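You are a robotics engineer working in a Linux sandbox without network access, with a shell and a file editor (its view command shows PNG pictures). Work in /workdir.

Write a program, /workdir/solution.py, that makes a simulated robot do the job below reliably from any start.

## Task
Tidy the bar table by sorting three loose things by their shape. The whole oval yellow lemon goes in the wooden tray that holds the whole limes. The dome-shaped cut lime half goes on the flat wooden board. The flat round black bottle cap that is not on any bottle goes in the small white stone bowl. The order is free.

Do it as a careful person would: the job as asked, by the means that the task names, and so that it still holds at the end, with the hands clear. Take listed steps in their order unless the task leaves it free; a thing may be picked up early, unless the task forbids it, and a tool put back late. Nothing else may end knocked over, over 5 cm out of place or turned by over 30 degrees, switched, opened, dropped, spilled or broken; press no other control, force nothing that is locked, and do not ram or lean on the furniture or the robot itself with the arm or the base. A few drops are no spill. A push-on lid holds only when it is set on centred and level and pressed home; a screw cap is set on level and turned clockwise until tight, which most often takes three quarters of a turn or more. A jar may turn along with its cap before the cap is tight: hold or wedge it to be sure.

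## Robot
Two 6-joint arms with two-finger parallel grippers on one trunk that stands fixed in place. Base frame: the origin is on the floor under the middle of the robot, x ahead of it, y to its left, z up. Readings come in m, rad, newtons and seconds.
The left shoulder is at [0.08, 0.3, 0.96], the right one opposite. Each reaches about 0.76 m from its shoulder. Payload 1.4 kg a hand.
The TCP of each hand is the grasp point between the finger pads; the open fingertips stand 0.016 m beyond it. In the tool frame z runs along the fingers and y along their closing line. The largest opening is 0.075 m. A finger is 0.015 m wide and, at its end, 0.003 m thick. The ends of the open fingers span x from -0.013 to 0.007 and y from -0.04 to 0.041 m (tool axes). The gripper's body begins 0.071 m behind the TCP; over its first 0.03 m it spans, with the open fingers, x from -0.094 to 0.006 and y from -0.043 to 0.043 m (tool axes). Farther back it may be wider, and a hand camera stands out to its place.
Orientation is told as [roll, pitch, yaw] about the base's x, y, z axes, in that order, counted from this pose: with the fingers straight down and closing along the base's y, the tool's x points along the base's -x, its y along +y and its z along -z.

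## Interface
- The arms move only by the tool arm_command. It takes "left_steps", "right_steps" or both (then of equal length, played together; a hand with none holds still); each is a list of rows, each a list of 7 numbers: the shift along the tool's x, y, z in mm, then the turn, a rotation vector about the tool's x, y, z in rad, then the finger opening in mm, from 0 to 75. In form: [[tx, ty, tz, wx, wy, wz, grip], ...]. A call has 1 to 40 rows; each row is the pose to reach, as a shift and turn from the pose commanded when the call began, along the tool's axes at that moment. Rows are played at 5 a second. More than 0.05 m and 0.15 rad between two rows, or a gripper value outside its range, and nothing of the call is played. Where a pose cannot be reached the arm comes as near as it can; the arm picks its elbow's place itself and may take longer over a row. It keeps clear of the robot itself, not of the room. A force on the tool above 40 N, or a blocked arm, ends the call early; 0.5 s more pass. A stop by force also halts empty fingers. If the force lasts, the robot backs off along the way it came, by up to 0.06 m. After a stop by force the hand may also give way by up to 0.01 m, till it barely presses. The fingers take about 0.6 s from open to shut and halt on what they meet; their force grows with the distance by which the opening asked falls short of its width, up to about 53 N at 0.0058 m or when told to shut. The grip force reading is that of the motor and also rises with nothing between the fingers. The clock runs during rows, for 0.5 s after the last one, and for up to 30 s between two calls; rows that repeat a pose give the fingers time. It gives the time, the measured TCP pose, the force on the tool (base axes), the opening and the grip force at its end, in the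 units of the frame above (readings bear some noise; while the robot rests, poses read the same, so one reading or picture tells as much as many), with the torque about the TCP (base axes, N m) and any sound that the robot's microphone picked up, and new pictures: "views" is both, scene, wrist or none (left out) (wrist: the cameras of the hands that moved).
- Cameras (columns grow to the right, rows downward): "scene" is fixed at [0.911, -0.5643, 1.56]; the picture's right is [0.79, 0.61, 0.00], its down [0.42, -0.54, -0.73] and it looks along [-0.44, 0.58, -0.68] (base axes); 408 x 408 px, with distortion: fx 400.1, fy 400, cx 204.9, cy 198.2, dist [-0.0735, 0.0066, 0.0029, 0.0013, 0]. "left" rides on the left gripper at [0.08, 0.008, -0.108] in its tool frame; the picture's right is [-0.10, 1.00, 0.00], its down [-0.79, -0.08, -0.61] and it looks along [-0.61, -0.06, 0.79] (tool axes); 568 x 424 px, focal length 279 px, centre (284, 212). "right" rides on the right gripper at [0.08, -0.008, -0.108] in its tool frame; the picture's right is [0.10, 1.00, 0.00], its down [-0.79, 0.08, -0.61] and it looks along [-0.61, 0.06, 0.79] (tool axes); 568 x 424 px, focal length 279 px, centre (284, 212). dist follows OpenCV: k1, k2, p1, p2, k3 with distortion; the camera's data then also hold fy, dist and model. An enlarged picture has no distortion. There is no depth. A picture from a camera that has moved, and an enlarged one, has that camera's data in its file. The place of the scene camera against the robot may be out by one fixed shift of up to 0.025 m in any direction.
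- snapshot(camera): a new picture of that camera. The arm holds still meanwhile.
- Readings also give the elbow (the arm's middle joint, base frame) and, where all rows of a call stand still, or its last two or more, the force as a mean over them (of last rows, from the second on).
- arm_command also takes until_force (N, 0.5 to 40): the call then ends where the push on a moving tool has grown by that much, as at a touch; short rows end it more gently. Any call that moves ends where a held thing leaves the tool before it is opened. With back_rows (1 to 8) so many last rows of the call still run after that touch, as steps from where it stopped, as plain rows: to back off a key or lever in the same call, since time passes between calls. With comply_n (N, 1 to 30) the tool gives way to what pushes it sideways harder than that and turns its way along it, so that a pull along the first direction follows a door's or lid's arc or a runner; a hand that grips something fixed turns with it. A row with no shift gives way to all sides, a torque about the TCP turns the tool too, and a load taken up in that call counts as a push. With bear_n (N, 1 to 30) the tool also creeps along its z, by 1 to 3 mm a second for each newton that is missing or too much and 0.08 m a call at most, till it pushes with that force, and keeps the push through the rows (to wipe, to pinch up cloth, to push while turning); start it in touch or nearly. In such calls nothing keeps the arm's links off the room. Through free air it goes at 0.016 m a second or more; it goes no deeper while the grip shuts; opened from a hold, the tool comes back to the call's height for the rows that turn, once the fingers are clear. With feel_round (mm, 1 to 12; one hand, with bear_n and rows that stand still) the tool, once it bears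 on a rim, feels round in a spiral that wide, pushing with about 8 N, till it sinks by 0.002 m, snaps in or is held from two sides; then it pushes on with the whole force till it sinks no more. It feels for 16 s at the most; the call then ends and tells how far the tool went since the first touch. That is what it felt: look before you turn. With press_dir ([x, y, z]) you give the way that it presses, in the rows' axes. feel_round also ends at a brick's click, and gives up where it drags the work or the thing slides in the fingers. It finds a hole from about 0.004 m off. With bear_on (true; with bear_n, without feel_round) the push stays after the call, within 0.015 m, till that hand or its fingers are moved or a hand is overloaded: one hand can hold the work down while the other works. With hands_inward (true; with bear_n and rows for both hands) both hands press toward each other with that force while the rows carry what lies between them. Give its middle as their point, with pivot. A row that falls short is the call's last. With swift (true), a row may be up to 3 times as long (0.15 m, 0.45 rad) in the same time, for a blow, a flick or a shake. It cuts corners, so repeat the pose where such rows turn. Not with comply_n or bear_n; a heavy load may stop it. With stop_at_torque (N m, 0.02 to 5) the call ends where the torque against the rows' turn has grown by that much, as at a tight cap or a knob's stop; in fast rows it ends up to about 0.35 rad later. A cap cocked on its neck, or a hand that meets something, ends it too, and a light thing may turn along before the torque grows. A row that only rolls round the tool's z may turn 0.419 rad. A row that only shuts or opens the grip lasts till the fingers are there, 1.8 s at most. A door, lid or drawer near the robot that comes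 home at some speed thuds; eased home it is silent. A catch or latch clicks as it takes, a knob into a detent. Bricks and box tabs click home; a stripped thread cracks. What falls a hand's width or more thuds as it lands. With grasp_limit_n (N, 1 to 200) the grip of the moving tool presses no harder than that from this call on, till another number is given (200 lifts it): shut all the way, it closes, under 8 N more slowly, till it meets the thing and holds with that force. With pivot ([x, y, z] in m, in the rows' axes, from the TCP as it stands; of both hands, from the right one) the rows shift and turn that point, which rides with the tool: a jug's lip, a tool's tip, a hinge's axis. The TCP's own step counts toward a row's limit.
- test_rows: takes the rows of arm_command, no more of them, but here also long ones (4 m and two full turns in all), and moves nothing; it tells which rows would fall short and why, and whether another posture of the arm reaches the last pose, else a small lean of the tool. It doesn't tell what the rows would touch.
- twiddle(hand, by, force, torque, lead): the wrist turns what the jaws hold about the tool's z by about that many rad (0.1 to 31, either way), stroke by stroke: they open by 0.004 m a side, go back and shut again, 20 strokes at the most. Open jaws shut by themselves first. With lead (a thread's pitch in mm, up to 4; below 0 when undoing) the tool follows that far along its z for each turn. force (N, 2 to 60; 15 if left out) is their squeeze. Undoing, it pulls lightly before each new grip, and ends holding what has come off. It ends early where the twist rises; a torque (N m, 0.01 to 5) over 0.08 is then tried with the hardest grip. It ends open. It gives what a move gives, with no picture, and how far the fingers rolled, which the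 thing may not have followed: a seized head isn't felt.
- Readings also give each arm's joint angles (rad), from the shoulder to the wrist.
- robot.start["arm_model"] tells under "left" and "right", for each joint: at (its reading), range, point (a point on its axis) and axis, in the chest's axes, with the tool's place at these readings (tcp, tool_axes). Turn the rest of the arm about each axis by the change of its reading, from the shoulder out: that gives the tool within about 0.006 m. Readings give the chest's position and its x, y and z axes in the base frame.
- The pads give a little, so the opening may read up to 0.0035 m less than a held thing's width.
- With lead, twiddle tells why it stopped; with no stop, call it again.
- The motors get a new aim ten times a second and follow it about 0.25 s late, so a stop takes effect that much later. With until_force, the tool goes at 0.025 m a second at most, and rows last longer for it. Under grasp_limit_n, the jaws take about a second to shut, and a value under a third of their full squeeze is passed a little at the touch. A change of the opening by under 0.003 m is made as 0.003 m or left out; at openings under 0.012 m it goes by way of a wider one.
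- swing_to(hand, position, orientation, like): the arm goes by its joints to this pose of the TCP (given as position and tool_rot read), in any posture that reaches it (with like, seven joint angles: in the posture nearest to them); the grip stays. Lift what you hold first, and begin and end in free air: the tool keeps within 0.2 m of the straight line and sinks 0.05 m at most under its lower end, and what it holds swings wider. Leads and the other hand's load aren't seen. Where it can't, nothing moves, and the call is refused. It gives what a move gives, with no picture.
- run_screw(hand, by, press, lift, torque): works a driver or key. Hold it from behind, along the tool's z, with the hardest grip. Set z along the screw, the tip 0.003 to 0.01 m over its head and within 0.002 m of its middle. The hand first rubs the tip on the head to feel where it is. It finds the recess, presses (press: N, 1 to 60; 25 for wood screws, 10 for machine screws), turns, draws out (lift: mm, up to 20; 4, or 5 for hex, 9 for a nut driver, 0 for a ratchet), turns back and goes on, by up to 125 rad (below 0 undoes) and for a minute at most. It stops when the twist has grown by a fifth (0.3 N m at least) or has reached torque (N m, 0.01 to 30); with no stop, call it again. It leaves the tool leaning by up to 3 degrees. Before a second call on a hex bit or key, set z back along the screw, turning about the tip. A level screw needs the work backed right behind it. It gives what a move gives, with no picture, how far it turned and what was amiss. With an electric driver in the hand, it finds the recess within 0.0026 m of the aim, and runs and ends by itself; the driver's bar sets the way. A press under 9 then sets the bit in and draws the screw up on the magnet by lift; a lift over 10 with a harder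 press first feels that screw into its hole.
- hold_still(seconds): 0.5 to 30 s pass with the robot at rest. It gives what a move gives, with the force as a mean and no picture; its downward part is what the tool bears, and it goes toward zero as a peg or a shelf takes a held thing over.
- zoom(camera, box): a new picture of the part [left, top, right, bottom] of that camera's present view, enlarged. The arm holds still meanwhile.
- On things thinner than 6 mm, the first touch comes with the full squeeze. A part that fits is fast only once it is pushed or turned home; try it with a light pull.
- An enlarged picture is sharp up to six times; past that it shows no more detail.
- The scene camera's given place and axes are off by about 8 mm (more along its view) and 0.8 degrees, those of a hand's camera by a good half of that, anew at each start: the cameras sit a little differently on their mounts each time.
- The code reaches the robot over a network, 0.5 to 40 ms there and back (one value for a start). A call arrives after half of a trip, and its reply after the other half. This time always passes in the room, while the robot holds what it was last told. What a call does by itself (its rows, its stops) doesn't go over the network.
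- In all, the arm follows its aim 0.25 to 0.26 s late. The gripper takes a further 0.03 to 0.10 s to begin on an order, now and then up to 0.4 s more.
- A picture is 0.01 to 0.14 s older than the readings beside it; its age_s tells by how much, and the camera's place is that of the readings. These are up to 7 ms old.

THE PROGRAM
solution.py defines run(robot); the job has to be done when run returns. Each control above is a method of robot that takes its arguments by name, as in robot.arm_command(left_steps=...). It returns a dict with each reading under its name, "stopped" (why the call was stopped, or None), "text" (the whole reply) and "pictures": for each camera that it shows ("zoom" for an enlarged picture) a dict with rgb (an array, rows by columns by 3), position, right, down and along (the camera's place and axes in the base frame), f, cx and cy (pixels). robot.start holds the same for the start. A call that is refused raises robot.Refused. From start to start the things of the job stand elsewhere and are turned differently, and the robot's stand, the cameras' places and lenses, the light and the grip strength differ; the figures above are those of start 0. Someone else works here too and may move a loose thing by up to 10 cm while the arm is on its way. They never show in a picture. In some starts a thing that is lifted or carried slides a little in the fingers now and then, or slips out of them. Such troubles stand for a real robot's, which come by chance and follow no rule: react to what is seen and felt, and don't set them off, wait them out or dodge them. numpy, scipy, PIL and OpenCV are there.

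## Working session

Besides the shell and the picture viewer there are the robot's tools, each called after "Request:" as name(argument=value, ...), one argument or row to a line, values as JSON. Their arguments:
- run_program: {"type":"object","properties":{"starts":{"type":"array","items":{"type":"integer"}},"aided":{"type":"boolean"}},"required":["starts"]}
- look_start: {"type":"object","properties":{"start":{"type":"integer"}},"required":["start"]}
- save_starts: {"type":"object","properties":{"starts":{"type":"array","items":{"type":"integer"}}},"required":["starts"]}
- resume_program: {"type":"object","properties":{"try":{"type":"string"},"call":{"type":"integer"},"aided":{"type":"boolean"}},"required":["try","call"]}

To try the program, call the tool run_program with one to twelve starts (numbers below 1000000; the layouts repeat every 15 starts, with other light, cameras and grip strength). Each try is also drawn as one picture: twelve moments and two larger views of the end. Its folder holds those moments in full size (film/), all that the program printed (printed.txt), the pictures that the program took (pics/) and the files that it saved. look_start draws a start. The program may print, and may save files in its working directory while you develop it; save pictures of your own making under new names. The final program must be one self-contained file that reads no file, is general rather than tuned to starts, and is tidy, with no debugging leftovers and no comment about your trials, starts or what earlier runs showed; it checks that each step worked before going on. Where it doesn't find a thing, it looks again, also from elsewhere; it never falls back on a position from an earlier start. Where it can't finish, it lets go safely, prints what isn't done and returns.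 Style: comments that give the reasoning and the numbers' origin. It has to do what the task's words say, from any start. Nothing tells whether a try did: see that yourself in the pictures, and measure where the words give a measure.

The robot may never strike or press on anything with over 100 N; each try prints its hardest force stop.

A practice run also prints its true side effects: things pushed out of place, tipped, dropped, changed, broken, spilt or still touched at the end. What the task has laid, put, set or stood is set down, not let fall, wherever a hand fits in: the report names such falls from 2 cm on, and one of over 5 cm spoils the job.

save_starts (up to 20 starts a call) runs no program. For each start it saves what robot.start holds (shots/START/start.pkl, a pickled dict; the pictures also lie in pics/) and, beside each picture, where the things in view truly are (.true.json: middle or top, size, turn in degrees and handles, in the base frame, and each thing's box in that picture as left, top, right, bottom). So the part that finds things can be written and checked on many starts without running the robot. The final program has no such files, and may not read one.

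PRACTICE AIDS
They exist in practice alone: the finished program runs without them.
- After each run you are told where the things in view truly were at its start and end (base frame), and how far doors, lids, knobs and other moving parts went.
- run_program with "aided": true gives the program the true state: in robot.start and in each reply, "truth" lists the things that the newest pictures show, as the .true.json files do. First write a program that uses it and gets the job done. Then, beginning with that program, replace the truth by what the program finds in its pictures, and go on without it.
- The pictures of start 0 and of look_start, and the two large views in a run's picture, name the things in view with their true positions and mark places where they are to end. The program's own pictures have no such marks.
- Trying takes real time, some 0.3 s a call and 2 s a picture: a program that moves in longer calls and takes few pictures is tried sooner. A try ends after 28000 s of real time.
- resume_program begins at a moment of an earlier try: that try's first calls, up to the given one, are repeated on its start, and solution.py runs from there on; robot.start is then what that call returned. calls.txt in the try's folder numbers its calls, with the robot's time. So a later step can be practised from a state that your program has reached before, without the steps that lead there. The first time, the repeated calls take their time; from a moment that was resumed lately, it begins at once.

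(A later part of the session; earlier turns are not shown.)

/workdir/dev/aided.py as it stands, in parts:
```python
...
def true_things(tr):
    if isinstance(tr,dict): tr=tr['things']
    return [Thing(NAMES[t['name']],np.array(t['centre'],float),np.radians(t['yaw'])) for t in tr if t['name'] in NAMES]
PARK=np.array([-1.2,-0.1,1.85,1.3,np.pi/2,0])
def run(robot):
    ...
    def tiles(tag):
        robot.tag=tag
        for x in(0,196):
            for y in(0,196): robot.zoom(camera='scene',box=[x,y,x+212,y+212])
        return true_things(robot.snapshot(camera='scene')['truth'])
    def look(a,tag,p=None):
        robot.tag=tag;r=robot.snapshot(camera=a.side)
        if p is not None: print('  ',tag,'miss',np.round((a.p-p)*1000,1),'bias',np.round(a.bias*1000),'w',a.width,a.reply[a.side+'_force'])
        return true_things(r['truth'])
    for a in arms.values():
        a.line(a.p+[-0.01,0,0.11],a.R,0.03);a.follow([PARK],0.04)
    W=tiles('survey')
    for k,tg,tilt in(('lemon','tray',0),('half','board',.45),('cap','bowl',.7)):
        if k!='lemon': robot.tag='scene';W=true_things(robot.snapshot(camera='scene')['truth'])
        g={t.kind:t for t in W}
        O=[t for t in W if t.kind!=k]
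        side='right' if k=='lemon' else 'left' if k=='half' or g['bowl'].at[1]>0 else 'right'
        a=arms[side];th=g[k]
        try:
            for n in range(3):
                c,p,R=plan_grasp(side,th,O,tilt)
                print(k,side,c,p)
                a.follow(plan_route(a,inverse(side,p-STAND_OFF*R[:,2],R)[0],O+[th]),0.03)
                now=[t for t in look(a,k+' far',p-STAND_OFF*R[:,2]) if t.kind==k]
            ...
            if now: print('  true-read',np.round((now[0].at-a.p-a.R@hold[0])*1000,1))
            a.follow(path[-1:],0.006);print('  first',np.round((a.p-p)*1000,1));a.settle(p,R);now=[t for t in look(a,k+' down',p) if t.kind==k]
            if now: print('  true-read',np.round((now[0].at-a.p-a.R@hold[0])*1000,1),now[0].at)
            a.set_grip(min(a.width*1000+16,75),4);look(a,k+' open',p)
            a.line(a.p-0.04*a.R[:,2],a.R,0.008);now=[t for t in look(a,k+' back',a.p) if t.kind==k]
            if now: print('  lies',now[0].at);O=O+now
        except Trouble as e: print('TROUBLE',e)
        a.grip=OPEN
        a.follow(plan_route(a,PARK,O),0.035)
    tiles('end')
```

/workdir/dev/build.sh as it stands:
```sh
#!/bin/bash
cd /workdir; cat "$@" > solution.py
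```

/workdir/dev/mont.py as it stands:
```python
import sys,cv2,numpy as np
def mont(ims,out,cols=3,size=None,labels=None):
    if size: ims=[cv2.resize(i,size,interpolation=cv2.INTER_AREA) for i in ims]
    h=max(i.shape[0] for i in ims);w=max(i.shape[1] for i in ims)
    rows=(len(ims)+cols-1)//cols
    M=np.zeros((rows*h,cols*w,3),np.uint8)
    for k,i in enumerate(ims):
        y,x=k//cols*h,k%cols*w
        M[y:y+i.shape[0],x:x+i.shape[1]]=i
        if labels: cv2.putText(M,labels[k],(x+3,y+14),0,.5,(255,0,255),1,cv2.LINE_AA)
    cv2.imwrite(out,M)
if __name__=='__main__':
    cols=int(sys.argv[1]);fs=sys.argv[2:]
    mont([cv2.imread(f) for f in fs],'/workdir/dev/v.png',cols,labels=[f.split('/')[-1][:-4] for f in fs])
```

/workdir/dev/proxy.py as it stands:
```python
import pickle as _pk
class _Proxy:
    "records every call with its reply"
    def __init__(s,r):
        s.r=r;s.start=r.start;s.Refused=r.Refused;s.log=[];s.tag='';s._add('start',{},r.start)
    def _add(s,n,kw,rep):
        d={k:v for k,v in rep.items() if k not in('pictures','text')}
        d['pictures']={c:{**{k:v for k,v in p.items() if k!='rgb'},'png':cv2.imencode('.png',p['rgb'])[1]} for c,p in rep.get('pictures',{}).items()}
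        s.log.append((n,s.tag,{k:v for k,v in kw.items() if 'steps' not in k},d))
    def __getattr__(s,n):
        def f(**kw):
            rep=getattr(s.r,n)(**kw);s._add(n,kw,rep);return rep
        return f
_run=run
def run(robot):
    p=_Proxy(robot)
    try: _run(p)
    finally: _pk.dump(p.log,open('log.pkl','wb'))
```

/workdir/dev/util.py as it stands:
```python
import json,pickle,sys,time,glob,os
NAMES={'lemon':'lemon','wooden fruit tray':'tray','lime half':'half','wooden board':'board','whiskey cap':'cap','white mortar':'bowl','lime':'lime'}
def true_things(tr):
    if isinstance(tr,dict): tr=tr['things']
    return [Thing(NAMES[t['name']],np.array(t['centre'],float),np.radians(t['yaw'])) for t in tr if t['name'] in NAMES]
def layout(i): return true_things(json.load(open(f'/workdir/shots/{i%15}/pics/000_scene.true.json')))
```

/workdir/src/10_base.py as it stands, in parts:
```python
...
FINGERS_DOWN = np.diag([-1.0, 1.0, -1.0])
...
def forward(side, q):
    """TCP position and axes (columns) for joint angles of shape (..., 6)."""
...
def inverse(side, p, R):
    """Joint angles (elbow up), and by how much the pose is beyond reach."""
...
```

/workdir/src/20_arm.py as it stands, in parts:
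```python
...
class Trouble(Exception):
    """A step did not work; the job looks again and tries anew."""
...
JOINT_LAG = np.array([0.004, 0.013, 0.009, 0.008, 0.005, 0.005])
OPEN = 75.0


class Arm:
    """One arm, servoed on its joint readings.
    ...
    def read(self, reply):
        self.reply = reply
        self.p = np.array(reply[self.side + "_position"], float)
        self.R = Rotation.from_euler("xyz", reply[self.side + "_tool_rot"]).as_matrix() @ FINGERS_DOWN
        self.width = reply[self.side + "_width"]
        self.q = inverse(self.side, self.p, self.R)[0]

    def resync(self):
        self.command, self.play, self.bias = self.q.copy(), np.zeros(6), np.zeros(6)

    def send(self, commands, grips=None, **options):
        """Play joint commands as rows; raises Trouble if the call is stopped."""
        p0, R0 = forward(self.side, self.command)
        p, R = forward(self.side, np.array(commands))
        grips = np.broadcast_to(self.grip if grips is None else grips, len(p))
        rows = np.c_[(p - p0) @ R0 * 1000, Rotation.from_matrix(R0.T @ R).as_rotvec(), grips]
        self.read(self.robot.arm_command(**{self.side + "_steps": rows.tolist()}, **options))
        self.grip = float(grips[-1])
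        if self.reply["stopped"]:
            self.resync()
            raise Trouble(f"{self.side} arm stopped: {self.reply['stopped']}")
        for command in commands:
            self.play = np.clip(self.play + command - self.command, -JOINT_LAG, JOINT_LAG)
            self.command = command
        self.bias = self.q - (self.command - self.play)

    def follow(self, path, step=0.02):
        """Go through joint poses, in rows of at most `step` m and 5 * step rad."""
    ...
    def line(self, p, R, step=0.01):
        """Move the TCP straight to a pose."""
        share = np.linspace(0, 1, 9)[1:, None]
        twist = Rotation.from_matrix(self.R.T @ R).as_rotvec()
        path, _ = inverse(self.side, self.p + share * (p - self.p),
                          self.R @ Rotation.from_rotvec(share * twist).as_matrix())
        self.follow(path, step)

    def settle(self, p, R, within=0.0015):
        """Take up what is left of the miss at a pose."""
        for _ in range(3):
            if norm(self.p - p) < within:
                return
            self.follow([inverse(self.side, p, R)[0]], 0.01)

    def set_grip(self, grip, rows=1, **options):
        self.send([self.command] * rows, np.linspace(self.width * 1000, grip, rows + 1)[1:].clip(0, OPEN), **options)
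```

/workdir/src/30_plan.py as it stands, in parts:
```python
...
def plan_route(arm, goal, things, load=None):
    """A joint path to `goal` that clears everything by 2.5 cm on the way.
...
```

View /workdir/runs/005_start0/film.png

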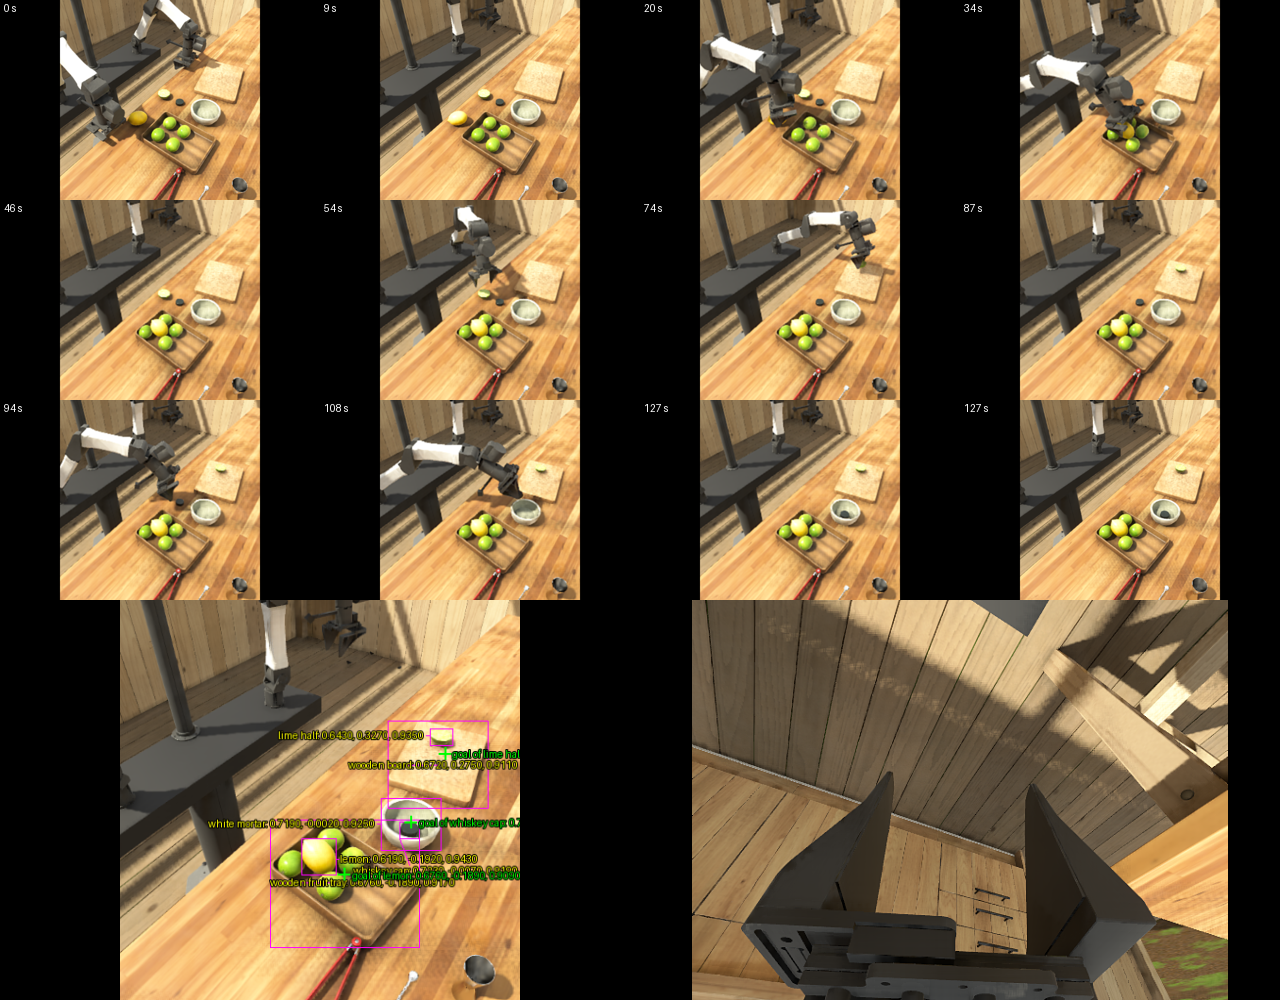

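```bash
cd /workdir; cat > dev/env.py <<'E'
for _f in ('src/10_base.py','src/20_arm.py','src/30_plan.py','dev/util.py'): exec(open('/workdir/'+_f).read())
np.set_printoptions(precision=3,suppress=True,linewidth=160)
def load(run): return pickle.load(open(glob.glob(f'/workdir/runs/{run}*')[0]+'/log.pkl','rb'))
E
cat > dev/t2.py <<'E'
exec(open('dev/env.py').read())
L=load('005')
for n,tag,kw,d in L[:12]:
    print(n,tag,[t['name'] for t in d['truth']] if 'truth' in d else None)
on=False
for n,tag,kw,d in L:
    if tag.startswith('half over'):on=True
    if tag.startswith('cap'):break
    if on and n=='arm_command': print(tag,d['t'],d['left_position'],d['left_tool_rot'],d['left_joint angles'],d['left_width'],d['stopped'],[k for k in d if 'short' in k or 'reach' in k])
print(L[-8][3].keys())
E
python3 dev/t2.py
```

```text
start  ['lemon', 'wooden fruit tray', 'lime half', 'wooden board', 'whiskey cap', 'white mortar', 'lime', 'lime', 'lime', 'lime', 'tongs']
arm_command  ['lemon', 'wooden fruit tray', 'lime half', 'wooden board', 'whiskey cap', 'white mortar', 'lime', 'lime', 'lime', 'lime', 'tongs']
arm_command  ['lemon', 'wooden fruit tray', 'lime half', 'wooden board', 'whiskey cap', 'white mortar', 'lime', 'lime', 'lime', 'lime', 'tongs']
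arm_command  ['lemon', 'wooden fruit tray', 'lime half', 'wooden board', 'whiskey cap', 'white mortar', 'lime', 'lime', 'lime', 'lime', 'tongs']
arm_command  ['lemon', 'wooden fruit tray', 'lime half', 'wooden board', 'whiskey cap', 'white mortar']
zoom survey ['lemon', 'wooden fruit tray', 'lime half', 'wooden board', 'whiskey cap', 'white mortar']
zoom survey ['lemon', 'wooden fruit tray', 'lime half', 'wooden board', 'whiskey cap', 'white mortar']
zoom survey ['lemon', 'wooden fruit tray', 'lime half', 'wooden board', 'whiskey cap', 'white mortar']
zoom survey ['lemon', 'wooden fruit tray', 'lime half', 'wooden board', 'whiskey cap', 'white mortar']
snapshot survey ['lemon', 'wooden fruit tray', 'lime half', 'wooden board', 'whiskey cap', 'white mortar']
arm_command survey ['lemon', 'wooden fruit tray', 'lime half', 'wooden board', 'whiskey cap', 'white mortar', 'lime', 'lime', 'lime', 'lime', 'tongs', 'bar spoon']
snapshot lemon far ['lemon', 'wooden fruit tray', 'lime half', 'wooden board', 'whiskey cap', 'white mortar', 'lime', 'lime', 'lime', 'lime', 'tongs', 'bar spoon']
half over 75.8 [0.6385, 0.3295, 0.9489] [-0.005, -0.581, 0.019] [-0.056, 1.004, 0.0, 0.518, 1.04, 1.545, -0.03] 0.0533 None []
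half over 76.5 [0.6423, 0.3291, 0.9569] [-0.003, -0.602, 0.017] [-0.054, 1.012, 0.0, 0.475, 1.051, 1.546, -0.03] 0.0533 None []
half over 77.4 [0.6361, 0.3291, 0.9475] [-0.004, -0.567, 0.017] [-0.056, 1.005, 0.0, 0.513, 1.054, 1.546, -0.031] 0.0533 None []
half over 78.2 [0.6362, 0.3294, 0.9473] [-0.003, -0.571, 0.021] [-0.056, 0.997, 0.0, 0.534, 1.04, 1.548, -0.03] 0.0533 None []
half down 79.8 [0.6367, 0.3283, 0.9493] [-0.005, -0.576, 0.019] [-0.054, 0.995, 0.0, 0.531, 1.04, 1.546, -0.03] 0.0571 None ['left hand out of reach, approached as far as the arm can']
half open 81.7 [0.6064, 0.3291, 0.9618] [-0.007, -0.567, 0.023] [-0.059, 0.784, 0.0, 0.862, 0.93, 1.545, -0.03] 0.0691 None []
half back 86.6 [0.1457, 0.5318, 1.0049] [-0.037, -0.084, 1.193] [-1.236, 0.0, 0.0, 1.717, 1.342, 1.531, -0.042] 0.0749 None []
scene 94.5 [0.1454, 0.5316, 1.0047] [-0.037, -0.084, 1.195] [-1.237, 0.0, 0.0, 1.717, 1.342, 1.531, -0.042] 0.0749 None []
dict_keys(['stopped', 't', 'left_position', 'left_tool_rot', 'left_force', 'left_moment', 'left_width', 'left_gripper_force', 'left_joint angles', 'left_elbow', 'right_position', 'right_tool_rot', 'right_force', 'right_moment', 'right_width', 'right_gripper_force', 'right_joint angles', 'right_elbow', "right joints allow a turn about the tool's z of", 'chest position', 'chest axes', 'truth', 'pictures'])
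```

```bash
cd /workdir; python3 - <<'E'
s=open('src/20_arm.py').read()
s=s.replace('''            raise Trouble(f"{self.side} arm stopped: {self.reply['stopped']}")
''','''            raise Trouble(f"{self.side} arm stopped: {self.reply['stopped']}")
        if "out of reach" in self.reply["text"]:
            print("SHORT", self.reply["text"][-300:], commands[-1], self.q)
            self.resync()
            return
''')
s=s.replace('''            self.follow([inverse(self.side, p, R)[0]], 0.01)
''','''            # Least joint motion for the position alone: near full stretch the exact
            # pose would take large joint moves that nearly cancel, each with its play.
            reach = (forward(self.side, self.q + 1e-4 * np.diag(NIMBLE))[0] - self.p).T / 1e-4
            move = reach.T @ np.linalg.solve(reach @ reach.T + 0.02**2 * np.eye(3), p - self.p)
            self.follow([self.q + NIMBLE * move], 0.01)
            print("     settle", np.round((self.p - p) * 1000, 1))
''')
s=s.replace("OPEN = 75.0\n","NIMBLE = np.array([1.0, 0.5, 0.7, 1.0, 0.0, 0.0])\nOPEN = 75.0\n")
s=s.replace('''    def set_grip(''','''    def sync(self):
        p, R = forward(self.side, self.q)
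        angles = Rotation.from_matrix(R @ FINGERS_DOWN).as_euler("xyz")
        command = self.q
        self.read(self.robot.swing_to(hand=self.side, position=p.tolist(), orientation=angles.tolist(),
                                      like=self.reply[self.side + "_joint angles"]))
        self.command, self.play, self.bias = command, np.zeros(6), np.zeros(6)
        print("sync", self.q - command, self.reply["t"])

    def set_grip(''')
open('src/20_arm.py','w').write(s)
s=open('dev/aided.py').read()
s=s.replace("a.follow([PARK],0.04)\n","a.follow([PARK],0.04);a.sync()\n")
s=s.replace("W=tiles('survey')","limes=[t for t in true_things(robot.start['truth']) if t.kind=='lime'];W=tiles('survey')")
s=s.replace("O=[t for t in W if t.kind!=k]","O=[t for t in W if t.kind not in(k,'lime')]+limes")
s=s.replace("a.follow(plan_route(a,PARK,O),0.035)","a.follow(plan_route(a,PARK,O),0.035);a.sync()")
s=s.replace("'w',a.width,","'q',a.q[1:4],'w',a.width,")
open('dev/aided.py','w').write(s)
E
dev/build.sh src/10_base.py src/20_arm.py src/30_plan.py dev/aided.py dev/proxy.py
```

```text
(no output)
```

Request:
run_program(
  starts=[0],
  aided=true,
)

```text
start 0: the program ran to its end; ended at 138 s after 107 calls; force stops 0; side effects: none; picture: runs/006_start0/film.png
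truly, at the start (base frame, m): lemon middle [0.508, -0.197, 0.928], turned 44.0 degrees; wooden fruit tray middle [0.7, -0.18, 0.917], turned 0.0 degrees; lime half middle [0.505, -0.003, 0.913], turned 86.0 degrees; wooden board middle [0.672, 0.275, 0.911], turned 101.0 degrees; whiskey cap middle [0.59, 0.005, 0.907], turned -70.0 degrees; white mortar middle [0.72, 0.0, 0.925], turned -90.0 degrees; lime middle [0.629, -0.213, 0.929], turned -82.0 degrees; lime middle [0.631, -0.138, 0.929], turned -92.0 degrees; lime middle [0.699, -0.215, 0.929], turned -82.0 degrees; lime middle [0.701, -0.14, 0.929], turned -92.0 degrees; tongs middle [0.795, -0.415, 0.915], turned -86.0 degrees
truly, at the end (base frame, m): lemon middle [0.783, -0.205, 0.939], turned 43.0 degrees; wooden fruit tray middle [0.7, -0.18, 0.917], turned 0.0 degrees; lime half middle [0.645, 0.328, 0.935], turned 129.0 degrees; wooden board middle [0.672, 0.275, 0.911], turned 101.0 degrees; whiskey cap middle [0.723, 0.002, 0.919], turned -79.0 degrees; white mortar middle [0.719, -0.001, 0.925], turned -91.0 degrees
rue-read [-3.3 -6.9 -2.5] [0.642 0.328 0.936]
SHORT ipper_force: 0.0
right_joint angles: [-1.194, -0.103, 0.0, 1.841, 1.306, 1.58, 0.007]
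right_elbow: [0.057, -0.2931, 1.2231]
left joints allow a turn about the tool's z of: [2.094, -2.094]
chest position: [-0.0001, 0.0001, 0.9599]
chest axes: [[1.0, 0.0, 0.0001], [0.0, 1.0, 0.0], [-0.0001, 0.0, 1.0]] [-0.052  1.047  0.502  1.053  1.569 -0.005] [-0.052  1.009  0.516  1.008  1.568 -0.002]
   half open miss [ 2.2 -0.3  2.8] bias [0. 0. 0. 0. 0. 0.] q [1.009 0.516 1.008] w 0.0569 [8.8, -0.6, 4.1]
   half back miss [0. 0. 0.] bias [  -1.  -88.  252. -148.   -4.   -1.] q [0.781 0.896 0.87 ] w 0.0689 [7.3, -0.9, 1.1]
  lies [0.645 0.328 0.935]
sync [ 0.001  0.    -0.    -0.     0.     0.   ] 95.4
cap right 0.02077169857915651 [0.583 0.001 0.92 ]
   cap far miss [ 0.  -0.3 -0.8] bias [-2.  7. -8.  5. -9. -0.] q [0.684 1.089 0.651] w 0.0749 [-0.2, -0.9, 0.0]
     settle [ 0.8 -0.2  0.6]
   cap near miss [ 0.8 -0.2  0.6] bias [-1.  1.  3. -7. -2. -4.] q [0.791 1.012 0.608] w 0.0749 [-5.1, -3.1, -0.1]
  first [-1.9 -1.3  2.3]
     settle [0.5 2.6 2.4]
     settle [ 0.8 -0.9 -0.1]
   cap at miss [ 0.8 -0.9 -0.1] bias [-3. -3.  7. -6. -7.  3.] q [0.889 0.912 0.615] w 0.0749 [8.1, 6.1, 4.8]
   cap shut miss [ 0.4 -1.8 -0.2] bias [ -5.  -5.  11.  -5. -10.   1.] q [0.887 0.916 0.616] w 0.037 [-5.9, -3.3, 0.0]
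  pushed [ 0.001 -0.002  0.   ] 14.2
  release 0.32438728576566944 (np.float64(0.019203396671660974), array([-1.751, 63.718,  0.894]), array([ 0.001, -0.003])) [ 0.717 -0.001  0.943]
   cap lifted miss [0. 0. 0.] bias [-4.  0. -1. -3.  1.  5.] q [0.841 0.889 0.609] w 0.037 [-6.8, -3.0, -4.1]
   cap mid miss [0. 0. 0.] bias [ 1. -4. 11. -8.  0.  5.] q [0.962 0.663 0.454] w 0.037 [-13.1, -6.4, -3.6]
   cap over miss [0. 0. 0.] bias [-0.  1. -3. -6.  0.  0.] q [1.111 0.478 0.366] w 0.037 [-10.5, -5.1, -2.2]
  true-read [-1.3  2.2 -1.6]
  first [ 1.4  0.1 -3.2]
     settle [-2.4 -0.7 -1.6]
     settle [ 1.4  0.1 10.1]
     settle [ 0.8  0.2 -3.9]
   cap down miss [ 0.8  0.2 -3.9] bias [  1. -14.  45. -49.   5.   3.] q [1.164 0.541 0.317] w 0.037 [-8.5, -4.2, 0.3]
  true-read [-1.   0.7 -0.9] [0.717 0.    0.938]
   cap open miss [ 1.7  1.1 -0.9] bias [  1. -14.  39. -53.   2.   2.] q [1.164 0.536 0.313] w 0.0528 [-2.9, -0.7, -0.8]
   cap back miss [0. 0. 0.] bias [  3.   3.   2. -16.  -1.   2.] q [0.91  0.946 0.176] w 0.0528 [8.5, 3.6, 1.0]
  lies [0.724 0.002 0.919]
sync [ 0.001  0.001 -0.    -0.     0.     0.   ] 138.3
```

```bash
cd /workdir; head -38 runs/006_start0/printed.txt
```

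```text
sync [-0.     0.     0.002 -0.001  0.001 -0.   ] 5.0
sync [ 0.    -0.     0.     0.     0.001  0.   ] 10.0
lemon right 0.015085604212922401 [ 0.506 -0.199  0.932]
   lemon far miss [-0.9  1.2  0.8] bias [  4.   6. -12.  11.   1.   4.] q [0.737 0.748 1.465] w 0.0749 [-9.0, -2.5, -4.1]
     settle [ 0.4 -1.3  1.6]
     settle [-0.4 -0.6 -0.7]
   lemon near miss [-0.4 -0.6 -0.7] bias [ 1. -1.  7. -3. -2. -5.] q [0.714 0.935 1.297] w 0.0749 [1.9, 0.6, 2.4]
  first [ 0.5 -1.1  2.8]
     settle [-0.3 -0.7 -1.9]
     settle [2.9 0.4 5.1]
     settle [-5.3 -1.1 -4.9]
   lemon at miss [-5.3 -1.1 -4.9] bias [-1.  1. 12.  7.  2. -1.] q [0.736 1.011 1.227] w 0.0749 [-10.0, -2.8, -2.8]
   lemon shut miss [-5.5 -2.1 -5.1] bias [-2.  1. 12.  8.  5.  2.] q [0.736 1.011 1.229] w 0.0547 [-4.4, -0.9, -1.0]
  pushed [-0.001  0.001  0.   ] 11.0
  release 0.3460780653554247 (np.float64(0.021953585937474027), array([  0.876,  65.42 , -40.873]), array([ 0.07 , -0.019])) [ 0.77  -0.199  0.962]
   lemon lifted miss [0. 0. 0.] bias [ -4.  19. -16.   6.   4.  -1.] q [0.661 0.971 1.186] w 0.0538 [2.2, 1.1, -0.1]
   lemon mid miss [0. 0. 0.] bias [-2.  2. 17. 14. -4. -2.] q [0.824 0.824 0.614] w 0.0538 [-14.9, -2.2, -5.3]
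   lemon over miss [0. 0. 0.] bias [ 2. 13. -4. 29.  4.  4.] q [1.069 0.636 0.244] w 0.0538 [-17.2, -3.3, -3.0]
  true-read [ 0.1  3.5 -3.6]
  first [-0.6 -0.5 -1.8]
     settle [1.4 0.5 3.1]
     settle [-2.   0.1 -7.8]
     settle [1.6 0.2 6.9]
   lemon down miss [1.6 0.2 6.9] bias [-0. 14. -7. 27. -5. -1.] q [1.113 0.646 0.226] w 0.0538 [-0.3, -0.6, -1.6]
  true-read [ 0.1  3.5 -5.6] [ 0.772 -0.195  0.963]
   lemon open miss [ 5.4  1.5 21.9] bias [ -0.  13. -37.  21.  -9.  -2.] q [1.113 0.616 0.22 ] w 0.0701 [1.2, -0.5, -2.3]
   lemon back miss [0. 0. 0.] bias [ -2.   3.   9.  -7. -10.  -3.] q [0.85  1.079 0.03 ] w 0.0701 [13.3, 2.4, 1.2]
  lies [ 0.783 -0.205  0.939]
sync [ 0.     0.     0.    -0.    -0.002 -0.002] 52.2
half left 5.848268935275911e-06 [ 0.502 -0.001  0.922]
   half far miss [ 1.8 -3.5  1. ] bias [  2.   8. -12.  -9.  -5.  13.] q [0.751 0.823 1.109] w 0.0749 [3.7, -1.3, 1.2]
     settle [ 1.2 -1.3  1.4]
     settle [-2.6  3.2 -6.3]
     settle [ 3.3 -2.4  7.9]
   half near miss [ 3.3 -2.4  7.9] bias [  3.   9. -22.   5.   7.  -3.] q [0.802 0.837 1.031] w 0.0749 [7.2, -3.3, 1.1]
  first [-2.7  1.6  1.7]
     settle [-2.6  0.8  1.8]
     settle [-2.2  1.4  1.3]
```

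```bash
cd /workdir; cat > dev/e4.py <<'E'
PARK=np.array([-1.2,-0.1,1.85,1.3,np.pi/2,0])
def run(robot):
    np.set_printoptions(precision=3,suppress=True,linewidth=150)
    a=Arm(robot,'left')
    a.line(a.p+[-0.01,0,0.11],a.R,0.03)
    for base in (np.array([0.1,.65,.9,1.0,np.pi/2,0]),np.array([0.4,1.0,.52,.35,np.pi/2,0])):
        a.follow([base],0.03);a.sync();c0=a.command.copy();print('base',a.p)
        for j in (1,2,3):
            for n in (1,4):
                out=[]
                for d in (8,16,24,32,24,16,8,0,-8,-16,-24,10,-20,0):
                    c=c0.copy();c[j]+=d/1000
                    a.send(list(np.linspace(a.command,c,n+1)[1:]))
                    out.append('%d:%d'%(d,round((a.q-c0)[j]*1000)))
                print('joint',j,'rows',n,' '.join(out),'others',np.round((a.q-c0)*1000))
        for g in (40,75):
            a.set_grip(g,4);print('grip',np.round((a.q-c0)*1000),a.width)
        for i in range(3):
            a.read(robot.hold_still(seconds=2));print('hold',np.round((a.q-c0)*1000))
E
dev/build.sh src/10_base.py src/20_arm.py dev/e4.py; cat > dev/t2.py <<'E'
exec(open('dev/env.py').read())
L=load('006')
for n,tag,kw,d in L:
    if n=='arm_command' and tag.split(' ')[-1] in('over','down','open'):
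        s='left' if tag.startswith('half') else 'right'
        print(tag,d['t'],d[s+'_position'],d[s+'_joint angles'][1:5],d[s+'_width'],d[s+'_force'],d[s+'_moment'],[k for k in d if 'reach' in k or 'sound' in k or 'hear' in k])
E
python3 dev/t2.py
```

```text
lemon over 39.0 [0.7669, -0.2048, 0.9536] [1.11, 0.0, 0.677, 0.215] 0.0538 [-3.7, -0.2, -0.7] [0.03, -0.01, -0.03] []
lemon over 39.8 [0.7689, -0.2038, 0.9585] [1.115, 0.0, 0.653, 0.22] 0.0538 [-14.4, -1.5, -2.8] [0.05, -0.04, 0.0] []
lemon over 40.6 [0.7655, -0.2042, 0.9476] [1.117, 0.0, 0.668, 0.232] 0.0538 [-12.0, -2.0, -3.4] [0.0, -0.12, -0.02] []
lemon over 41.5 [0.7691, -0.2041, 0.9623] [1.114, 0.0, 0.646, 0.227] 0.0538 [-0.3, -0.6, -1.6] [-0.05, 0.04, 0.03] []
lemon down 42.9 [0.7729, -0.2028, 0.9773] [1.114, 0.0, 0.618, 0.22] 0.0701 [1.2, -0.5, -2.3] [-0.03, -0.01, 0.03] []
lemon open 44.8 [0.7331, -0.2108, 0.9827] [0.85, 0.0, 1.08, 0.03] 0.0701 [13.3, 2.4, 1.2] [-0.01, 0.13, -0.04] []
half over 83.6 [0.6486, 0.331, 0.9596] [1.023, 0.0, 0.456, 1.035] 0.0528 [-2.7, -0.3, 0.3] [0.0, -0.07, 0.02] []
half over 84.5 [0.6451, 0.3298, 0.9495] [1.021, 0.0, 0.489, 1.028] 0.0528 [-9.4, -0.2, -0.7] [0.05, -0.06, 0.06] []
half over 85.2 [0.6446, 0.3308, 0.9491] [1.016, 0.0, 0.503, 1.021] 0.0528 [-9.2, -0.8, 1.0] [0.02, -0.04, 0.05] []
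half over 86.0 [0.6448, 0.33, 0.9495] [1.012, 0.0, 0.506, 1.019] 0.0528 [7.7, 0.5, 6.4] [-0.06, 0.18, 0.01] []
half down 87.6 [0.6459, 0.33, 0.9497] [1.009, 0.0, 0.515, 1.009] 0.0569 [8.8, -0.6, 4.1] [0.02, 0.06, -0.03] ['left hand out of reach, approached as far as the arm can']
half open 89.6 [0.6134, 0.3283, 0.9574] [0.782, 0.0, 0.895, 0.869] 0.0689 [7.3, -0.9, 1.1] [-0.03, -0.07, -0.04] []
cap over 123.5 [0.7067, -0.0051, 0.9478] [1.183, 0.0, 0.496, 0.347] 0.037 [5.9, 3.1, 2.7] [-0.12, 0.14, 0.01] []
cap over 124.2 [0.7029, -0.0059, 0.9494] [1.157, 0.0, 0.531, 0.347] 0.037 [2.6, 1.0, -0.9] [0.0, -0.07, 0.02] []
cap over 125.0 [0.7067, -0.0051, 0.9611] [1.162, 0.0, 0.497, 0.349] 0.037 [5.2, 3.8, 1.3] [-0.04, 0.11, -0.08] []
cap over 126.1 [0.7061, -0.005, 0.9471] [1.161, 0.0, 0.546, 0.312] 0.037 [-8.5, -4.2, 0.3] [-0.02, -0.11, -0.09] []
cap down 128.1 [0.707, -0.0041, 0.9501] [1.159, 0.0, 0.545, 0.307] 0.0528 [-2.9, -0.7, -0.8] [0.03, -0.05, -0.03] []
cap open 130.1 [0.674, -0.017, 0.9644] [0.911, 0.0, 0.946, 0.176] 0.0528 [8.5, 3.6, 1.0] [-0.08, 0.06, 0.05] []
```

Request:
run_program(
  starts=[0],
  aided=true,
)

```text
start 0: the program ran to its end; ended at 204 s after 183 calls; force stops 0; side effects: none; picture: runs/007_start0/film.png
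truly, at the start (base frame, m): lemon middle [0.508, -0.197, 0.928], turned 44.0 degrees; wooden fruit tray middle [0.7, -0.18, 0.917], turned 0.0 degrees; lime half middle [0.505, -0.003, 0.913], turned 86.0 degrees; wooden board middle [0.672, 0.275, 0.911], turned 101.0 degrees; whiskey cap middle [0.59, 0.005, 0.907], turned -70.0 degrees; white mortar middle [0.72, 0.0, 0.925], turned -90.0 degrees; lime middle [0.629, -0.213, 0.929], turned -82.0 degrees; lime middle [0.631, -0.138, 0.929], turned -92.0 degrees; lime middle [0.699, -0.215, 0.929], turned -82.0 degrees; lime middle [0.701, -0.14, 0.929], turned -92.0 degrees; tongs middle [0.795, -0.415, 0.915], turned -86.0 degrees
truly, at the end (base frame, m): lemon middle [0.508, -0.197, 0.928], turned 44.0 degrees; wooden fruit tray middle [0.7, -0.18, 0.917], turned 0.0 degrees; lime half middle [0.505, -0.003, 0.913], turned 86.0 degrees; wooden board middle [0.672, 0.275, 0.911], turned 101.0 degrees; whiskey cap middle [0.59, 0.005, 0.907], turned -70.0 degrees; white mortar middle [0.72, 0.0, 0.925], turned -90.0 degrees; lime middle [0.701, -0.14, 0.929], turned -92.0 degrees; lime middle [0.631, -0.138, 0.929], turned -92.0 degrees; lime middle [0.629, -0.213, 0.929], turned -82.0 degrees; lime middle [0.699, -0.215, 0.929], turned -82.0 degrees; spirit measure middle [0.95, -0.25, 0.944], turned -90.0 degrees; tongs middle [0.795, -0.415, 0.915], turned -86.0 degrees
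sync [ 0.    -0.001  0.001  0.     0.003  0.002] 4.6
base [0.579 0.248 1.012]
joint 1 rows 1 8:1 16:4 24:10 32:12 24:16 16:15 8:13 0:12 -8:7 -16:0 -24:-2 10:1 -20:0 0:-2 others [-0. -2.  4. -6.  1.  1.]
joint 1 rows 4 8:8 16:6 24:14 32:20 24:24 16:24 8:24 0:15 -8:15 -16:1 -24:0 10:1 -20:-10 0:-4 others [-1. -4. -5.  8.  1.  2.]
joint 2 rows 1 8:13 16:18 24:24 32:15 24:17 16:21 8:2 0:2 -8:-20 -16:-26 -24:-27 10:11 -20:-3 0:1 others [-0.  2.  1. -6.  0.  1.]
joint 2 rows 4 8:18 16:18 24:26 32:36 24:29 16:4 8:-4 0:-1 -8:10 -16:-9 -24:-8 10:17 -20:-1 0:13 others [-0. -3. 13. -7.  2.  1.]
joint 3 rows 1 8:-6 16:6 24:7 32:25 24:19 16:17 8:18 0:5 -8:-5 -16:-8 -24:-30 10:5 -20:-8 0:2 others [ 1.  1. -6.  2.  1.  2.]
joint 3 rows 4 8:2 16:14 24:15 32:27 24:32 16:22 8:4 0:-1 -8:-10 -16:-14 -24:-15 10:-5 -20:-15 0:-4 others [-3. -4. 14. -4.  0.  0.]
grip [-0. -6.  9.  2.  0.  0.] 0.0401
grip [ 1. -6.  5.  3.  1.  1.] 0.0749
hold [ 1. -6.  5.  3.  1.  1.]
hold [ 1. -6.  5.  3.  1.  1.]
hold [ 1. -6.  5.  3.  1.  1.]
sync [-0.001  0.008 -0.003  0.002 -0.     0.001] 105.6
base [0.706 0.03  1.066]
joint 1 rows 1 8:12 16:8 24:16 32:44 24:46 16:37 8:26 0:23 -8:6 -16:-6 -24:-17 10:-3 -20:-7 0:-13 others [ -1. -13.  33. -12.  -1.   1.]
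joint 1 rows 4 8:-7 16:-2 24:5 32:20 24:15 16:20 8:16 0:7 -8:0 -16:-8 -24:-11 10:-13 -20:-10 0:-15 others [ -0. -15.   5.   1.   3.   2.]
joint 2 rows 1 8:17 16:11 24:15 32:27 24:25 16:14 8:-18 0:1 -8:-11 -16:-16 -24:-13 10:19 -20:-32 0:1 others [ 0.  4.  1. 10. -2.  1.]
joint 2 rows 4 8:11 16:-3 24:22 32:32 24:34 16:11 8:-16 0:-2 -8:-22 -16:-47 -24:-23 10:13 -20:-21 0:8 others [-0.  3.  8.  5.  1.  1.]
joint 3 rows 1 8:6 16:18 24:28 32:18 24:24 16:17 8:21 0:4 -8:-17 -16:0 -24:-21 10:-3 -20:-21 0:-8 others [-0. -4. 12. -8.  3.  1.]
joint 3 rows 4 8:-6 16:17 24:21 32:14 24:19 16:23 8:16 0:-9 -8:-18 -16:-11 -24:-31 10:-12 -20:-27 0:-6 others [ -1. -11.  12.  -6.   0.   1.]
grip [  0. -10.  42. -21.   2.   1.] 0.0401
grip [ -1. -13.  30. -16.  -0.   1.] 0.0749
hold [ -1. -13.  31. -17.  -0.   1.]
hold [ -1. -14.  34. -19.   0.   1.]
hold [ -1. -14.  34. -19.   0.   1.]
```

```bash
cd /workdir; cat > dev/e4.py <<'E'
def run(robot):
    np.set_printoptions(precision=3,suppress=True,linewidth=170)
    a=Arm(robot,'left')
    a.line(a.p+[-0.01,0,0.11],a.R,0.03)
    for base in (np.array([0.1,.65,.9,1.0,np.pi/2,0]),np.array([0.4,1.0,.7,.35,np.pi/2,0]),np.array([0.4,1.05,.52,.35,np.pi/2,0])):
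        a.follow([base],0.03);a.sync();c0=a.command.copy();p0=a.p.copy();print('base',a.p)
        for n,g in ((1,75),(4,75),(10,75),(1,40)):
            out=[];qs=[]
            for i in range(8):
                a.send([c0]*n,75 if i%2 else g);out.append((a.p-p0)[2]*1000);qs.append('%d/%d/%d'%tuple(np.round((a.q-c0)[1:4]*1000)))
            print(n,g,'dz',np.round(out,1),' '.join(qs))
E
dev/build.sh src/10_base.py src/20_arm.py dev/e4.py
```

```text
(no output)
```

Request:
run_program(
  starts=[0],
  aided=true,
)

```text
start 0: the program ran to its end; ended at 142 s after 103 calls; force stops 0; side effects: none; picture: runs/008_start0/film.png
truly, at the start (base frame, m): lemon middle [0.508, -0.197, 0.928], turned 44.0 degrees; wooden fruit tray middle [0.7, -0.18, 0.917], turned 0.0 degrees; lime half middle [0.505, -0.003, 0.913], turned 86.0 degrees; wooden board middle [0.672, 0.275, 0.911], turned 101.0 degrees; whiskey cap middle [0.59, 0.005, 0.907], turned -70.0 degrees; white mortar middle [0.72, 0.0, 0.925], turned -90.0 degrees; lime middle [0.629, -0.213, 0.929], turned -82.0 degrees; lime middle [0.631, -0.138, 0.929], turned -92.0 degrees; lime middle [0.699, -0.215, 0.929], turned -82.0 degrees; lime middle [0.701, -0.14, 0.929], turned -92.0 degrees; tongs middle [0.795, -0.415, 0.915], turned -86.0 degrees
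truly, at the end (base frame, m): lemon middle [0.508, -0.197, 0.928], turned 44.0 degrees; wooden fruit tray middle [0.7, -0.18, 0.917], turned 0.0 degrees; lime half middle [0.505, -0.003, 0.913], turned 86.0 degrees; wooden board middle [0.672, 0.275, 0.911], turned 101.0 degrees; whiskey cap middle [0.59, 0.005, 0.907], turned -70.0 degrees; white mortar middle [0.72, -0.002, 0.925], turned -90.0 degrees; lime middle [0.701, -0.14, 0.929], turned -92.0 degrees; lime middle [0.631, -0.138, 0.929], turned -92.0 degrees; lime middle [0.629, -0.213, 0.929], turned -82.0 degrees; lime middle [0.699, -0.215, 0.929], turned -82.0 degrees; spirit measure middle [0.95, -0.25, 0.944], turned -90.0 degrees; tongs middle [0.795, -0.415, 0.915], turned -86.0 degrees
sync [ 0.    -0.001  0.001  0.     0.003  0.002] 4.6
base [0.579 0.248 1.012]
1 75 dz [-0.1 -0.1 -0.1 -0.2 -0.2 -0.2 -0.2 -0.2] -1/2/0 -1/2/0 -1/2/0 -2/3/-1 -2/3/-1 -2/3/-1 -1/2/-1 -1/2/-1
4 75 dz [-0.3 -0.3 -0.4 -0.4 -0.4 -0.5 -0.5 -0.5] 1/-2/3 1/-2/3 1/-1/2 1/-1/2 1/-1/2 0/1/2 0/1/2 0/1/2
10 75 dz [-0.6 -0.7 -0.7 -0.8 -0.8 -0.8 -0.9 -0.9] 0/1/1 0/2/0 -1/3/0 -1/3/0 -1/3/0 -1/3/0 -2/5/-1 -2/5/-1
1 40 dz [ 0.1  0.2  2.  -0.6 -0.7 -0.7 -0.7 -0.7] -2/1/3 -1/0/4 -2/-5/5 -1/3/-2 -2/5/-3 -2/6/-4 -2/5/-3 -2/5/-3
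sync [ 0.     0.003 -0.008  0.006  0.003  0.001] 52.1
base [0.691 0.034 0.982]
1 75 dz [-0.1 -0.1 -0.2 -0.2 -0.2 -0.3 -0.3 -0.4] 3/-7/6 3/-7/6 2/-5/5 2/-5/5 2/-5/5 4/-8/7 4/-8/7 4/-7/7
4 75 dz [-0.4 -0.5 -0.5 -0.3 -0.3 -0.4 -0.4 -0.5] 4/-7/7 3/-5/5 3/-5/5 4/-7/7 4/-7/7 3/-7/6 3/-5/6 3/-5/5
10 75 dz [-0.6 -0.6 -0.7 -0.8 -0.8 -1.  -1.  -1.1] 2/-4/5 2/-4/5 2/-2/3 4/-9/9 5/-9/9 4/-7/8 3/-6/7 3/-5/7
1 40 dz [ 1.8 -1.2 -3.  -4.  -3.4 -2.3 -2.8 -4.8] -1/-6/8 4/-6/7 5/-2/1 5/2/-3 4/1/2 4/-2/3 4/0/1 5/3/1
sync [-0.001  0.01   0.005 -0.003  0.    -0.001] 98.3
base [0.711 0.026 1.029]
1 75 dz [-0.3 -0.3 -0.3 -0.3 -0.3 -0.3 -0.3 -0.3] 13/-2/3 13/-2/3 12/0/2 12/0/2 12/0/2 12/0/2 12/0/2 12/0/2
4 75 dz [-0.3 -0.3 -0.1  0.1  0.3  0.5  0.8  0.9] 11/3/1 11/3/1 7/9/-2 5/14/-7 6/12/-5 6/10/-4 13/-4/3 13/-5/4
10 75 dz [1.3 1.4 1.7 1.9 2.5 2.8 3.  2.9] 10/2/-1 6/9/-5 3/15/-10 3/13/-8 7/3/-3 9/-2/1 8/1/-2 8/1/-2
1 40 dz [3.1 3.  3.1 3.1 3.1 3.2 3.2 3.2] 10/-4/1 8/0/-1 10/-4/1 9/-2/0 9/-2/0 9/-3/1 9/-3/1 9/-3/1
```

```bash
cd /workdir; cat >> dev/util.py <<'E'

sys.path.insert(0,'/workdir/dev')
from mont import mont
def pic(d,c=None):
    p=dict(d['pictures'][c] if c else list(d['pictures'].values())[0]);p['rgb']=cv2.imdecode(p['png'],1);return p
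E
cat > dev/t3.py <<'E'
exec(open('dev/env.py').read())
L=load(sys.argv[1]);ims=[];lab=[]
for n,tag,kw,d in L:
    if n=='snapshot' and kw['camera']!='scene' and tag.split()[1] in sys.argv[2:]:
        ims.append(pic(d)['rgb'][...,::-1]);lab.append(tag)
mont(ims,'dev/v.png',len(sys.argv)-2,size=(378,282),labels=lab)
E
python3 dev/t3.py 006 far at lifted over down
```

```text
(no output)
```

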